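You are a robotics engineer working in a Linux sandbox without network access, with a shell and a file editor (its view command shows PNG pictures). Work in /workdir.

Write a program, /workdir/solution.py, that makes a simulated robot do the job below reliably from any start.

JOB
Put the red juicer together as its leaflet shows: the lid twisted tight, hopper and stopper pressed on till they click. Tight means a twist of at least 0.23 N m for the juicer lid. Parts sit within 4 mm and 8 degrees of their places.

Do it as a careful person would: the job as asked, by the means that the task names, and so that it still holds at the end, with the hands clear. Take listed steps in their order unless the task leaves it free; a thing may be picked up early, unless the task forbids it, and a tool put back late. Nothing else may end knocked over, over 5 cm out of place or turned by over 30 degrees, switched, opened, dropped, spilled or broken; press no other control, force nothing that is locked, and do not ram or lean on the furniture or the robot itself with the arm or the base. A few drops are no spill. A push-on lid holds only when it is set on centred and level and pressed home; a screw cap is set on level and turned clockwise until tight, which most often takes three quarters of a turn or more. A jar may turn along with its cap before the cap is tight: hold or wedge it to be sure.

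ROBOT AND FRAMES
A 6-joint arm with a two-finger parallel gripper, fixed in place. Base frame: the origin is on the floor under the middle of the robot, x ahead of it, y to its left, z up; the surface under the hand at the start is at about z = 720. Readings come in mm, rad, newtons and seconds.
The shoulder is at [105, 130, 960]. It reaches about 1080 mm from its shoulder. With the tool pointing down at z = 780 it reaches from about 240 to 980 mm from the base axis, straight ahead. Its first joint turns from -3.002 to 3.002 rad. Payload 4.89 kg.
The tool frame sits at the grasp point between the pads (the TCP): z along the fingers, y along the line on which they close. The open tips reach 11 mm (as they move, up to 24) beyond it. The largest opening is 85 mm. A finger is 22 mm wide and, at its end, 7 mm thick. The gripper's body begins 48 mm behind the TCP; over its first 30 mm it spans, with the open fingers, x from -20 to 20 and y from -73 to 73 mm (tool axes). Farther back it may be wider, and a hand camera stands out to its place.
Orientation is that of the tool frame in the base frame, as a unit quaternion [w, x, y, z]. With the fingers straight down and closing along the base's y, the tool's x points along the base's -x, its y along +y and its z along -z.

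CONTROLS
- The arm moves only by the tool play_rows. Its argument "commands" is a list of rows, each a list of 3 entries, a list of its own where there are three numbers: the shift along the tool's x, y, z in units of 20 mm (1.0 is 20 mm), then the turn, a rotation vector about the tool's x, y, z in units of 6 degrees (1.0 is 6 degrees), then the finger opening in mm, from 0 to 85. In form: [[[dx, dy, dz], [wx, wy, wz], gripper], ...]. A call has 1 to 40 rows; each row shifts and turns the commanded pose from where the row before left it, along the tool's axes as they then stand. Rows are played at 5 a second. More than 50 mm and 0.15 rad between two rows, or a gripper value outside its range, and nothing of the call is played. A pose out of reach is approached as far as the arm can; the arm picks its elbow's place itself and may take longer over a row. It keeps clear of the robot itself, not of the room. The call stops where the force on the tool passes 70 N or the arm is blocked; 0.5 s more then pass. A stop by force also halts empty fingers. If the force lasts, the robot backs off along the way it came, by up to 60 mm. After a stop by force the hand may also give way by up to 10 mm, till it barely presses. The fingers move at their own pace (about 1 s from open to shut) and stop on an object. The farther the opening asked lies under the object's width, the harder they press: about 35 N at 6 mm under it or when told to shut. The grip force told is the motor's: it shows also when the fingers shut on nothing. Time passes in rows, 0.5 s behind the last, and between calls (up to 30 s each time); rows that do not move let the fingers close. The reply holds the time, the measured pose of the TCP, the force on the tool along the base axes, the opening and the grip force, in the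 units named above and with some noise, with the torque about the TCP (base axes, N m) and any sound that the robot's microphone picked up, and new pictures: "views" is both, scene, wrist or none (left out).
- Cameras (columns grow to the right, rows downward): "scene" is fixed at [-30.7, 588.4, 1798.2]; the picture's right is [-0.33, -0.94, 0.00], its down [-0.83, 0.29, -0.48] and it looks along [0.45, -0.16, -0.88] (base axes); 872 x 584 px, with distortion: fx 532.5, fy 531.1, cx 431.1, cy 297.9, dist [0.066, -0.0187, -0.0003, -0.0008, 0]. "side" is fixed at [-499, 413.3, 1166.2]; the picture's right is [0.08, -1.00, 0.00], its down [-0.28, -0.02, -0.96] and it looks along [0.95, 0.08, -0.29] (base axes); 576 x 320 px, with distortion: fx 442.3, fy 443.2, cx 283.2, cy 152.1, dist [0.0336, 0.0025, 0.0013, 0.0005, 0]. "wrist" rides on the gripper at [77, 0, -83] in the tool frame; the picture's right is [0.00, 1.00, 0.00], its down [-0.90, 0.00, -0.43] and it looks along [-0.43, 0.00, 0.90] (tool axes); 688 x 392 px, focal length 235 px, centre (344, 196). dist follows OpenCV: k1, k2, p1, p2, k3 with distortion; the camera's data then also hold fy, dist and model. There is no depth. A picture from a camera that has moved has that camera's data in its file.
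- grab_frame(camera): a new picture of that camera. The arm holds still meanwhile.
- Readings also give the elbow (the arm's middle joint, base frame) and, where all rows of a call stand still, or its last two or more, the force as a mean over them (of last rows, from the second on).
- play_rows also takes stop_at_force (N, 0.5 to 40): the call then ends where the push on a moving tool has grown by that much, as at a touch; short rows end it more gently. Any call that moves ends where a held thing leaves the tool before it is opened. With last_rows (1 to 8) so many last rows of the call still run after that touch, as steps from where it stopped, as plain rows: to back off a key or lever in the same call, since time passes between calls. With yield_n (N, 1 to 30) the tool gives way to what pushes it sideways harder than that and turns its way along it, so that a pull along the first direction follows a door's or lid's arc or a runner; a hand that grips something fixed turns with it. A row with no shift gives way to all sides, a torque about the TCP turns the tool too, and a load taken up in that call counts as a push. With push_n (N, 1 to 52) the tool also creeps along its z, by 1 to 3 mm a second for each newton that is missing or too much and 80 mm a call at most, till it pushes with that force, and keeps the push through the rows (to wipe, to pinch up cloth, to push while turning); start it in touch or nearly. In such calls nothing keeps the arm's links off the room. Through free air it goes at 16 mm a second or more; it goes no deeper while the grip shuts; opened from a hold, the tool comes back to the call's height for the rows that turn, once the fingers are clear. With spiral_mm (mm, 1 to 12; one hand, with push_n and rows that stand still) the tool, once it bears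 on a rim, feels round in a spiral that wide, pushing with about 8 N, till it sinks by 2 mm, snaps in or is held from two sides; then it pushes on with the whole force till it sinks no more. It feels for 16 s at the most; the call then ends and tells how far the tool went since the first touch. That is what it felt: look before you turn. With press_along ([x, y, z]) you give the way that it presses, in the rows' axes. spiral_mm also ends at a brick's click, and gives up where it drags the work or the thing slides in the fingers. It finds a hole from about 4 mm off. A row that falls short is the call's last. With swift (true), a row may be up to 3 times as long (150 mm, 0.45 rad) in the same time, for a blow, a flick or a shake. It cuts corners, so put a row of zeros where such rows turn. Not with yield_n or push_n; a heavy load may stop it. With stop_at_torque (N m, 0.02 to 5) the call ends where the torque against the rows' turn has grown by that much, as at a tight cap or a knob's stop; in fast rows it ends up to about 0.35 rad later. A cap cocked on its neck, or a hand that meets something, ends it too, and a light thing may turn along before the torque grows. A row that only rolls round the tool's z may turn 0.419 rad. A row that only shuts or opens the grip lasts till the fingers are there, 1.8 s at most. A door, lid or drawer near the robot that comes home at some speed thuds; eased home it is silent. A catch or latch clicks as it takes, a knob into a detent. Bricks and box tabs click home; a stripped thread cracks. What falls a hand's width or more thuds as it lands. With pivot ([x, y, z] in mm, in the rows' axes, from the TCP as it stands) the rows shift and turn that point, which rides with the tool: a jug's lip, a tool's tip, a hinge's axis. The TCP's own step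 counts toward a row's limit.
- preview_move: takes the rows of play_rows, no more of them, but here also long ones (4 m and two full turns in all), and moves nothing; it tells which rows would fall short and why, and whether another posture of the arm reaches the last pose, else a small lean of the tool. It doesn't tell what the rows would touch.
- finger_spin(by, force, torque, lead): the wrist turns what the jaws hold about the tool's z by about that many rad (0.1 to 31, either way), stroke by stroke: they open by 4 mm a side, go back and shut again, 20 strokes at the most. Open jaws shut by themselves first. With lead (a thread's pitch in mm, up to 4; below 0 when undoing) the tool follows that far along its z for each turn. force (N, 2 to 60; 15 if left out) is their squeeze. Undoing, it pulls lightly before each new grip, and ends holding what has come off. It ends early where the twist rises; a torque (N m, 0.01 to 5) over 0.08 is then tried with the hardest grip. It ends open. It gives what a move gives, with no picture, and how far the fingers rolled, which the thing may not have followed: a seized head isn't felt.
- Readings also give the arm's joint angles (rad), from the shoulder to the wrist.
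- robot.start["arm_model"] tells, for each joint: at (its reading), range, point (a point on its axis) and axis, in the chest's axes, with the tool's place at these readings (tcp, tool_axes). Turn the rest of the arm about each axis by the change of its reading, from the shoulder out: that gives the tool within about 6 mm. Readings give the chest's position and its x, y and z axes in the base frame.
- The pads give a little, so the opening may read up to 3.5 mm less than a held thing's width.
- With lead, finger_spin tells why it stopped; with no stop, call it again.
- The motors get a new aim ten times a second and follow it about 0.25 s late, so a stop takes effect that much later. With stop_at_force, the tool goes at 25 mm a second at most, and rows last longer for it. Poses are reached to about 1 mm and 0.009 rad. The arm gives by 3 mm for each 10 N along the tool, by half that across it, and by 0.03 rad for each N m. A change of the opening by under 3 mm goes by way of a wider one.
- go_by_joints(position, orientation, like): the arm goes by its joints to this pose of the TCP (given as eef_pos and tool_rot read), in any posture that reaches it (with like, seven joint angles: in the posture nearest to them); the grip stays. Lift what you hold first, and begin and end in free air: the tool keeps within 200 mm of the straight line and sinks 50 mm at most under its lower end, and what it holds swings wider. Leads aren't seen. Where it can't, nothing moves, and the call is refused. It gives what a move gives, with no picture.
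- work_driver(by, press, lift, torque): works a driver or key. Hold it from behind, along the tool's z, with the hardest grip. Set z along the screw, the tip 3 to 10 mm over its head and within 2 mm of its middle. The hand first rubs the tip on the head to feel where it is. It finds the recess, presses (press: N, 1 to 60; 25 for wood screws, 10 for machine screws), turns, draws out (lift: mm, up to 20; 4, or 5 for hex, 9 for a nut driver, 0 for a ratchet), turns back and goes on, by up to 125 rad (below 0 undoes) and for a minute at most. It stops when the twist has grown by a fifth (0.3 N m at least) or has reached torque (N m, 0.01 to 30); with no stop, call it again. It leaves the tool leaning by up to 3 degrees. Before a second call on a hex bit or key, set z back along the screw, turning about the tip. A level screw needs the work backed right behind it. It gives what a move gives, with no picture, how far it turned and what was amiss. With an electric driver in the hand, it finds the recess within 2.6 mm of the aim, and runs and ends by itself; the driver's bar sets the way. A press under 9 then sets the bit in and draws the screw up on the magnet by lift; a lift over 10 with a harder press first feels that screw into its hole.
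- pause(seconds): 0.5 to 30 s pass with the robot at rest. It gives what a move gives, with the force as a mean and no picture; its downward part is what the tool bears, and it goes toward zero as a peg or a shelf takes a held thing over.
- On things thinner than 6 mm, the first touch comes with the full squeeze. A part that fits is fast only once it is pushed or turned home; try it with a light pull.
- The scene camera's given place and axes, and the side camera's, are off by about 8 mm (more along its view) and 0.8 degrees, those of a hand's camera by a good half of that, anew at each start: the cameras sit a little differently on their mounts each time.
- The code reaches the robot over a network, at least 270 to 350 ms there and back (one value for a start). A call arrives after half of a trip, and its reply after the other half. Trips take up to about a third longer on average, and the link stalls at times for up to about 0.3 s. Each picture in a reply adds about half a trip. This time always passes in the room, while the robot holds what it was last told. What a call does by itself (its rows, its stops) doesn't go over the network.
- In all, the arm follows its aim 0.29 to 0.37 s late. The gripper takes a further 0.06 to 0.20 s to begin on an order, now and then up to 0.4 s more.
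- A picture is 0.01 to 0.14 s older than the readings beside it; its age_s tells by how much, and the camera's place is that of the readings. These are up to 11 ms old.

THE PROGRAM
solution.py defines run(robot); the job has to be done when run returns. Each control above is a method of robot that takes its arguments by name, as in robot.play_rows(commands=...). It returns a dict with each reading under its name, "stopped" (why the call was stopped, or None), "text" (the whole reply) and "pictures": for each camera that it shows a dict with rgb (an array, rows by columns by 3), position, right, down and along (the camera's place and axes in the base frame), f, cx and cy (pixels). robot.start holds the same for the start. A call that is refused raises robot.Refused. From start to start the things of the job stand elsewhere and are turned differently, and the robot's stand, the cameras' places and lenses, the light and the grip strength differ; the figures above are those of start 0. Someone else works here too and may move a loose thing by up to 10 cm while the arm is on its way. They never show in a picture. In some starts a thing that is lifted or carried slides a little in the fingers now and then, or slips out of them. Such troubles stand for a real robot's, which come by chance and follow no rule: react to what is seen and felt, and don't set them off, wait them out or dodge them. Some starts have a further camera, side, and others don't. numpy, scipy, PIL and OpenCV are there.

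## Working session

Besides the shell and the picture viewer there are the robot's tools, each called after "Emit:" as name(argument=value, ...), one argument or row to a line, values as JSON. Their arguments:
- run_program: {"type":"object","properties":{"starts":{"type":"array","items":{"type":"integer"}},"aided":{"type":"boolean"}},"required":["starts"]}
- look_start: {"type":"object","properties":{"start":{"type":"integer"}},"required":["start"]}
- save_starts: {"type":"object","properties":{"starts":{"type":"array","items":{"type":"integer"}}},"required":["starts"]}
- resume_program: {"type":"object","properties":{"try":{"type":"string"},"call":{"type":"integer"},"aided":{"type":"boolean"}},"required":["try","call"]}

Start 0 reads:
t: 0.0
eef_pos: [635.9, -58.8, 1113.8]
tool_rot: [0.0, 0.0, 1.0, 0.0]
wrist_force: [-0.1, 0.7, 0.1]
torque: [0.0, 0.0, 0.01]
gripper_width: 85.0
grasp_force: 0.1
joint angles: [-0.335, 0.169, 0.0, 1.459, 1.63, 1.571, -0.335]
elbow: [128.7, -17.5, 1378.2]
chest position: [-0.0, -0.1, 960.0]
chest axes: [[1.0, 0.0, 0.0], [0.0, 1.0, 0.0], [0.0, 0.0, 1.0]]
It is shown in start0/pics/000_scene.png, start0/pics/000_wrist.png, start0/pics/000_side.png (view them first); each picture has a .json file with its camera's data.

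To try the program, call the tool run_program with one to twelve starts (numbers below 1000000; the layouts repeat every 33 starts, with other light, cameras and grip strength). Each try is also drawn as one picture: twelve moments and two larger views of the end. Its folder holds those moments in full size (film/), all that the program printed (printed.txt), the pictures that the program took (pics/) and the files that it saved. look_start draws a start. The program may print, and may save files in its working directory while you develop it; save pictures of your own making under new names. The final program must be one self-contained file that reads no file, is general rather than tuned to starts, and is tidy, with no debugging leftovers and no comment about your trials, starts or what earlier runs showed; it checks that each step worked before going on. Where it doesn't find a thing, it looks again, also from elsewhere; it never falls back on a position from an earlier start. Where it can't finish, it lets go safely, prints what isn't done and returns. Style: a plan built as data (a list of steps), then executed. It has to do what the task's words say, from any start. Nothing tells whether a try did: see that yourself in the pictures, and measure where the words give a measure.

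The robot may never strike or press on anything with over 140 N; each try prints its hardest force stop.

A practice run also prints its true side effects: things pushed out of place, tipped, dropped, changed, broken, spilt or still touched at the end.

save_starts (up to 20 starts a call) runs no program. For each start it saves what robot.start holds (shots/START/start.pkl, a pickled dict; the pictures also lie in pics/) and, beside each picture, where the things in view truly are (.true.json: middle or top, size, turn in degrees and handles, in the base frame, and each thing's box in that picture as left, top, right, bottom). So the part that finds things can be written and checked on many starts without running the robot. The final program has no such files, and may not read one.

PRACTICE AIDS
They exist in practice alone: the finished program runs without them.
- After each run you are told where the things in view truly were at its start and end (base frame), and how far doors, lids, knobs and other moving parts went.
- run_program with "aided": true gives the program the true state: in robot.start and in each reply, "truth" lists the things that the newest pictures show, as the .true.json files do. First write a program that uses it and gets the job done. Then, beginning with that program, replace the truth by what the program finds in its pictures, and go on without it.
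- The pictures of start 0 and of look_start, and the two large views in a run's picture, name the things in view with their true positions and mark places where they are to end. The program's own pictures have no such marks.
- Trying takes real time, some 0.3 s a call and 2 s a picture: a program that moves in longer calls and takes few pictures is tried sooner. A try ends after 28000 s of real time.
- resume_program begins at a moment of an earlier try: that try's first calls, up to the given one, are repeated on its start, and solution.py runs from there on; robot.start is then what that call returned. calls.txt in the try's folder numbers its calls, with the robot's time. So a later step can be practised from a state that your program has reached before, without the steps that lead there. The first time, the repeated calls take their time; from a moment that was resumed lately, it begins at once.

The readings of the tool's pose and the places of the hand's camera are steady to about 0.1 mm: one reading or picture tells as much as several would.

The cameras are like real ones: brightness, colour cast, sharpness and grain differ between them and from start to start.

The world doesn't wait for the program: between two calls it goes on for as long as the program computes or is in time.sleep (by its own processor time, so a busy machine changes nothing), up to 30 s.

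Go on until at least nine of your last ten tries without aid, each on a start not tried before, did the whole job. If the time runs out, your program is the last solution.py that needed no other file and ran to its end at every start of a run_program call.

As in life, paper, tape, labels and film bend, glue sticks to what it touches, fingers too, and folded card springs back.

```bash
cd /workdir; ls -laR . | head -50; cat start0/pics/*.json; nproc; python3 -c "import cv2, scipy, numpy; print(cv2.__version__, scipy.__version__, numpy.__version__)"; pip list 2>/dev/null
```

```text
.:
total 16
drwxr-xr-x  4 agent agent 4096 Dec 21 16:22 .
drwxr-xr-x 22 root  root  4096 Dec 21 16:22 ..
drwxr-xr-x  2 agent agent 4096 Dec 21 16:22 pics
drwxr-xr-x  3 agent agent 4096 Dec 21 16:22 start0

./pics:
total 8
drwxr-xr-x 2 agent agent 4096 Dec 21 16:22 .
drwxr-xr-x 4 agent agent 4096 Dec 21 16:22 ..

./start0:
total 12
drwxr-xr-x 3 agent agent 4096 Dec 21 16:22 .
drwxr-xr-x 4 agent agent 4096 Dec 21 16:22 ..
drwxr-xr-x 2 agent agent 4096 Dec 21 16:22 pics

./start0/pics:
total 1248
drwxr-xr-x 2 agent agent   4096 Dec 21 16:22 .
drwxr-xr-x 3 agent agent   4096 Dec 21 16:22 ..
-rw-r--r-- 1 agent agent    275 Jan  1  1970 000_scene.json
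-rw-r--r-- 1 agent agent 644819 Jan  1  1970 000_scene.png
-rw-r--r-- 1 agent agent    274 Jan  1  1970 000_side.json
-rw-r--r-- 1 agent agent 259666 Jan  1  1970 000_side.png
-rw-r--r-- 1 agent agent    193 Jan  1  1970 000_wrist.json
-rw-r--r-- 1 agent agent 346365 Jan  1  1970 000_wrist.png
{"position": [-30.7, 588.4, 1798.2], "right": [-0.3332, -0.9429, 0.0], "down": [-0.8263, 0.292, -0.4816], "along": [0.4541, -0.1604, -0.8764], "f": 532.5, "cx": 431.1, "cy": 297.9, "fy": 531.1, "dist": [0.066, -0.0187, -0.0003, -0.0008, 0], "model": "radial", "age_s": 0.037}{"position": [-499.0, 413.3, 1166.2], "right": [0.0848, -0.9964, 0.0], "down": [-0.2847, -0.0242, -0.9583], "along": [0.9549, 0.0812, -0.2857], "f": 442.3, "cx": 283.2, "cy": 152.1, "fy": 443.2, "dist": [0.0336, 0.0025, 0.0013, 0.0005, 0], "model": "radial", "age_s": 0.022}{"position": [558.1, -58.7, 1198.3], "right": [0.0001, 1.0, -0.0008], "down": [0.9028, 0.0003, 0.4301], "along": [0.4301, -0.0008, -0.9028], "f": 235.2, "cx": 344.0, "cy": 196.0, "age_s": 0.02}2
4.12.0 1.16.1 2.3.5
```

View /workdir/start0/pics/000_scene.png

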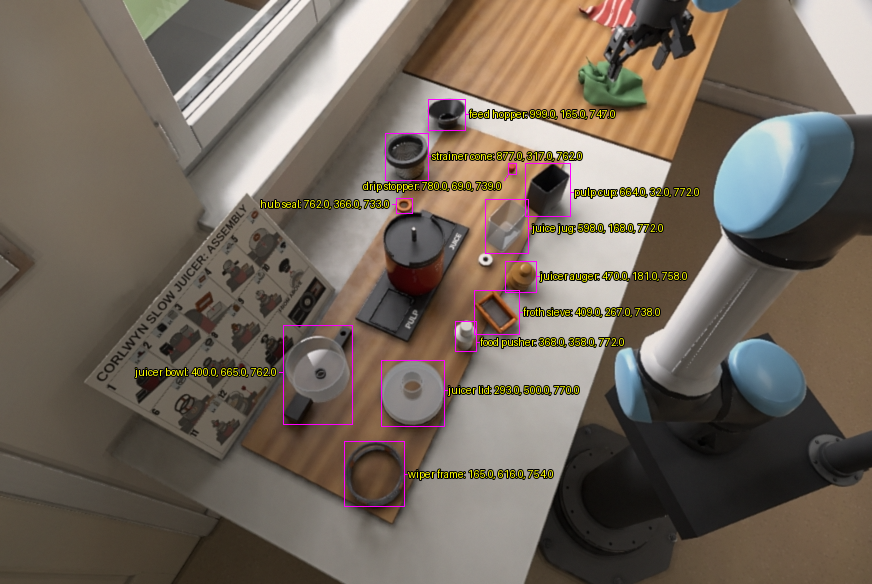

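View /workdir/start0/pics/000_wrist.png

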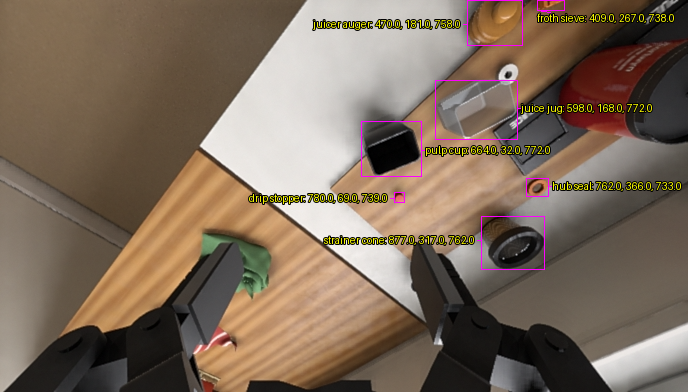

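View /workdir/start0/pics/000_side.png

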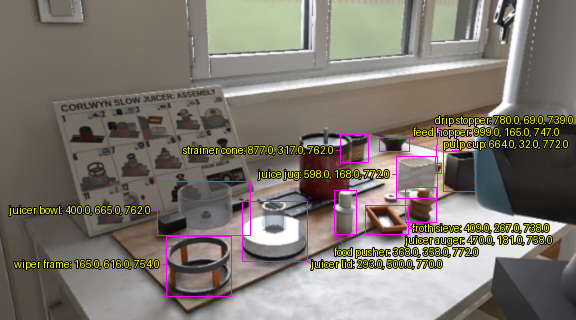

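Emit:
save_starts(
  starts=[0,1,2,3,4,5,6,7,8,9,10,11,12,13,14,15,16,17,18,19],
)

```text
shots/0: start.pkl, pics/000_scene.true.json, pics/000_wrist.true.json, pics/000_side.true.json
shots/1: start.pkl, pics/000_scene.true.json, pics/000_wrist.true.json, pics/000_side.true.json
shots/2: start.pkl, pics/000_scene.true.json, pics/000_wrist.true.json, pics/000_side.true.json
shots/3: start.pkl, pics/000_scene.true.json, pics/000_wrist.true.json, pics/000_side.true.json
shots/4: start.pkl, pics/000_scene.true.json, pics/000_wrist.true.json, pics/000_side.true.json
shots/5: start.pkl, pics/000_scene.true.json, pics/000_wrist.true.json, pics/000_side.true.json
shots/6: start.pkl, pics/000_scene.true.json, pics/000_wrist.true.json, pics/000_side.true.json
shots/7: start.pkl, pics/000_scene.true.json, pics/000_wrist.true.json, pics/000_side.true.json
shots/8: start.pkl, pics/000_scene.true.json, pics/000_wrist.true.json, pics/000_side.true.json
shots/9: start.pkl, pics/000_scene.true.json, pics/000_wrist.true.json, pics/000_side.true.json
shots/10: start.pkl, pics/000_scene.true.json, pics/000_wrist.true.json, pics/000_side.true.json
shots/11: start.pkl, pics/000_scene.true.json, pics/000_wrist.true.json, pics/000_side.true.json
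shots/12: start.pkl, pics/000_scene.true.json, pics/000_wrist.true.json, pics/000_side.true.json
shots/13: start.pkl, pics/000_scene.true.json, pics/000_wrist.true.json, pics/000_side.true.json
shots/14: start.pkl, pics/000_scene.true.json, pics/000_wrist.true.json, pics/000_side.true.json
shots/15: start.pkl, pics/000_scene.true.json, pics/000_wrist.true.json, pics/000_side.true.json
shots/16: start.pkl, pics/000_scene.true.json, pics/000_wrist.true.json, pics/000_side.true.json
shots/17: start.pkl, pics/000_scene.true.json, pics/000_wrist.true.json, pics/000_side.true.json
shots/18: start.pkl, pics/000_scene.true.json, pics/000_wrist.true.json, pics/000_side.true.json
shots/19: start.pkl, pics/000_scene.true.json, pics/000_wrist.true.json, pics/000_side.true.json
```

```bash
cd /workdir; ls -R shots | head -30; cat shots/0/pics/*scene.true.json; free -g; which gcc g++ cc
```

```text
shots:
0
1
10
11
12
13
14
15
16
17
18
19
2
3
4
5
6
7
8
9

shots/0:
pics
start.pkl

shots/0/pics:
000_scene.json
000_scene.png
000_scene.true.json
{"time_s": 0.0, "things": [{"name": "juice jug", "centre": [598.0, 168.0, 772.0], "size": [84.0, 58.0, 88.0], "yaw": 120.0, "tilt": 0, "foot_top_z": [728.0, 816.0], "box": [485, 199, 528, 253]}, {"name": "pulp cup", "centre": [664.0, 32.0, 772.0], "size": [84.0, 58.0, 88.0], "yaw": -67.0, "tilt": 0, "foot_top_z": [728.0, 816.0], "box": [525, 163, 570, 216]}, {"name": "froth sieve", "centre": [409.0, 267.0, 738.0], "size": [84.0, 58.0, 22.0], "yaw": 20.0, "tilt": 10, "foot_top_z": [718.0, 757.0], "box": [474, 290, 519, 334]}, {"name": "juicer bowl", "centre": [400.0, 665.0, 762.0], "size": [220.0, 118.0, 68.0], "yaw": -45.0, "tilt": 0, "foot_top_z": [728.0, 796.0], "box": [283, 325, 352, 424]}, {"name": "hub seal", "centre": [762.0, 366.0, 733.0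], "size": [38.0, 36.0, 10.0], "yaw": 41.0, "tilt": 0, "foot_top_z": [728.0, 737.0], "box": [396, 198, 412, 213]}, {"name": "wiper frame", "centre": [165.0, 616.0, 754.0], "size": [107.0, 107.0, 53.0], "yaw": -132.0, "tilt": 0, "foot_top_z": [728.0, 781.0], "box": [344, 441, 404, 506]}, {"name": "strainer cone", "centre": [877.0, 317.0, 762.0], "size": [108.0, 108.0, 75.0], "yaw": 128.0, "tilt": 8, "foot_top_z": [716.0, 808.0], "box": [385, 133, 428, 180]}, {"name": "juicer auger", "centre": [470.0, 181.0, 758.0], "size": [58.0, 57.0, 68.0], "yaw": 127.0, "tilt": 10, "foot_top_z": [719.0, 797.0], "box": [505, 261, 536, 292]}, {"name": "food pusher", "centre": [368.0, 358.0, 772.0], "size": [45.0, 45.0, 88.0], "yaw": -3.0, "tilt": 0, "foot_top_z": [728.0, 816.0], "box": [455, 321, 476, 351]}, {"name": "juicer lid", "centre": [293.0, 500.0, 770.0], "size": [128.0, 128.0, 85.0], "yaw": 73.0, "tilt": 0, "foot_top_z": [728.0, 813.0], "box": [381, 360, 444, 426]}, {"name": "feed hopper", "centre": [999.0, 165.0, 747.0], "size": [102.0, 99.0, 44.0], "yaw": 130.0, "tilt": 12, "foot_top_z": [712.0, 782.0], "box": [428, 99, 465, 130]}, {"name": "drip stopper", "centre": [780.0, 69.0, 739.0], "size": [19.0, 19.0, 23.0], "yaw": 14.0, "tilt": 0, "foot_top_z": [728.0, 751.0], "box": [508, 163, 516, 174]}]}               total        used        free      shared  buff/cache   available
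Mem:               3           0           3           0           0           3
Swap:              0           0           0which: no gcc in (/usr/local/sbin:/usr/local/bin:/usr/sbin:/usr/bin:/sbin:/bin)
which: no g++ in (/usr/local/sbin:/usr/local/bin:/usr/sbin:/usr/bin:/sbin:/bin)
which: no cc in (/usr/local/sbin:/usr/local/bin:/usr/sbin:/usr/bin:/sbin:/bin)
```

Emit:
save_starts(
  starts=[20,21,22,23,24,25,26,27,28,29,30,31,32,33,34,35,36,37,38,39],
)

```text
shots/20: start.pkl, pics/000_scene.true.json, pics/000_wrist.true.json, pics/000_side.true.json
shots/21: start.pkl, pics/000_scene.true.json, pics/000_wrist.true.json, pics/000_side.true.json
shots/22: start.pkl, pics/000_scene.true.json, pics/000_wrist.true.json, pics/000_side.true.json
shots/23: start.pkl, pics/000_scene.true.json, pics/000_wrist.true.json, pics/000_side.true.json
shots/24: start.pkl, pics/000_scene.true.json, pics/000_wrist.true.json, pics/000_side.true.json
shots/25: start.pkl, pics/000_scene.true.json, pics/000_wrist.true.json, pics/000_side.true.json
shots/26: start.pkl, pics/000_scene.true.json, pics/000_wrist.true.json, pics/000_side.true.json
shots/27: start.pkl, pics/000_scene.true.json, pics/000_wrist.true.json, pics/000_side.true.json
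shots/28: start.pkl, pics/000_scene.true.json, pics/000_wrist.true.json, pics/000_side.true.json
shots/29: start.pkl, pics/000_scene.true.json, pics/000_wrist.true.json, pics/000_side.true.json
shots/30: start.pkl, pics/000_scene.true.json, pics/000_wrist.true.json, pics/000_side.true.json
shots/31: start.pkl, pics/000_scene.true.json, pics/000_wrist.true.json, pics/000_side.true.json
shots/32: start.pkl, pics/000_scene.true.json, pics/000_wrist.true.json, pics/000_side.true.json
shots/33: start.pkl, pics/000_scene.true.json, pics/000_wrist.true.json, pics/000_side.true.json
shots/34: start.pkl, pics/000_scene.true.json, pics/000_wrist.true.json, pics/000_side.true.json
shots/35: start.pkl, pics/000_scene.true.json, pics/000_wrist.true.json, pics/000_side.true.json
shots/36: start.pkl, pics/000_scene.true.json, pics/000_wrist.true.json, pics/000_side.true.json
shots/37: start.pkl, pics/000_scene.true.json, pics/000_wrist.true.json, pics/000_side.true.json
shots/38: start.pkl, pics/000_scene.true.json, pics/000_wrist.true.json, pics/000_side.true.json
shots/39: start.pkl, pics/000_scene.true.json, pics/000_wrist.true.json, pics/000_side.true.json
```

```bash
cd /workdir; cat > show.py <<'E'
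import pickle,sys
d=pickle.load(open('shots/0/start.pkl','rb'))
for k,v in d.items():
    if k=='pictures':
        for c,p in v.items(): print(c,{a:(b.shape if a=='rgb' else b) for a,b in p.items()})
    else: print(k,v)
E
python3 show.py
python3 - <<'E'
import cv2,numpy as np
ims=[cv2.imread(f'/workdir/shots/{i}/pics/000_scene.png') for i in range(20)]
print([im.shape for im in ims])
import os
os.makedirs('/workdir/v',exist_ok=True)
for k in range(5):
    s=[cv2.resize(im,(872,584)) for im in ims[k*4:k*4+4]]
    cv2.imwrite(f'/workdir/v/m{k}.png',np.vstack([np.hstack(s[:2]),np.hstack(s[2:])]))
E
```

```text
stopped None
text t: 0.0
eef_pos: [635.9, -58.8, 1113.8]
tool_rot: [0.0, 0.0, 1.0, 0.0]
wrist_force: [-0.1, 0.7, 0.1]
torque: [0.0, 0.0, 0.01]
gripper_width: 85.0
grasp_force: 0.1
joint angles: [-0.335, 0.169, 0.0, 1.459, 1.63, 1.571, -0.335]
elbow: [128.7, -17.5, 1378.2]
chest position: [-0.0, -0.1, 960.0]
chest axes: [[1.0, 0.0, 0.0], [0.0, 1.0, 0.0], [0.0, 0.0, 1.0]]
t 0.0
eef_pos [635.9, -58.8, 1113.8]
tool_rot [0.0, 0.0, 1.0, 0.0]
wrist_force [-0.1, 0.7, 0.1]
torque [0.0, 0.0, 0.01]
gripper_width 85.0
grasp_force 0.1
joint angles [-0.335, 0.169, 0.0, 1.459, 1.63, 1.571, -0.335]
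elbow [128.7, -17.5, 1378.2]
chest position [-0.0, -0.1, 960.0]
chest axes [[1.0, 0.0, 0.0], [0.0, 1.0, 0.0], [0.0, 0.0, 1.0]]
scene {'position': array([ -30.7,  588.4, 1798.2]), 'right': array([-0.3332, -0.9429,  0.    ]), 'down': array([-0.8263,  0.292 , -0.4816]), 'along': array([ 0.4541, -0.1604, -0.8764]), 'f': 532.5, 'cx': 431.1, 'cy': 297.9, 'fy': 531.1, 'dist': array([ 0.066 , -0.0187, -0.0003, -0.0008,  0.    ]), 'model': 'radial', 'age_s': 0.037, 'rgb': (584, 872, 3)}
wrist {'position': array([ 558.1,  -58.7, 1198.3]), 'right': array([ 1.e-04,  1.e+00, -8.e-04]), 'down': array([9.028e-01, 3.000e-04, 4.301e-01]), 'along': array([ 4.301e-01, -8.000e-04, -9.028e-01]), 'f': 235.2, 'cx': 344.0, 'cy': 196.0, 'age_s': 0.02, 'rgb': (392, 688, 3)}
side {'position': array([-499. ,  413.3, 1166.2]), 'right': array([ 0.0848, -0.9964,  0.    ]), 'down': array([-0.2847, -0.0242, -0.9583]), 'along': array([ 0.9549,  0.0812, -0.2857]), 'f': 442.3, 'cx': 283.2, 'cy': 152.1, 'fy': 443.2, 'dist': array([0.0336, 0.0025, 0.0013, 0.0005, 0.    ]), 'model': 'radial', 'age_s': 0.022, 'rgb': (320, 576, 3)}
arm_model {'at': [-0.33545, 0.17, 0.0, 1.45962, 1.62961, 1.5708, -0.33545], 'range': [[-2.96706, 2.96706], [-1.65806, 1.95477], [0.0, 0.0], [0.03491, 2.86234], [-1.15192, 4.76475], [-2.96706, 2.96706], [-3.05433, 3.05433]], 'point': [[60.0, 0.0, 0.0], [105.4, 130.3, 0.0], [105.4, 130.3, 0.0], [130.2, -17.1, 418.9], [499.7, -145.9, 395.9], [541.5, -26.0, 395.9], [635.9, -58.9, 295.9]], 'axis': [[0.0, 0.0, 1.0], [0.3292, 0.9443, 0.0], [0.0, 0.0, 0.0], [0.3292, 0.9443, 0.0], [-0.3292, -0.9443, 0.0], [-0.9443, 0.3292, 0.0], [0.0, 0.0, -1.0]], 'slides': [False, False, False, False, False, False, False], 'tcp': [635.9, -58.9, 153.8], 'tool_axes': [[-1.0, 0.0, 0.0], [0.0, 1.0, 0.0], [0.0, 0.0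, -1.0]]}
[(584, 872, 3), (584, 872, 3), (584, 872, 3), (584, 872, 3), (584, 872, 3), (584, 872, 3), (584, 872, 3), (584, 872, 3), (584, 872, 3), (584, 872, 3), (584, 872, 3), (584, 872, 3), (584, 872, 3), (584, 872, 3), (584, 872, 3), (584, 872, 3), (584, 872, 3), (584, 872, 3), (584, 872, 3), (584, 872, 3)]
```

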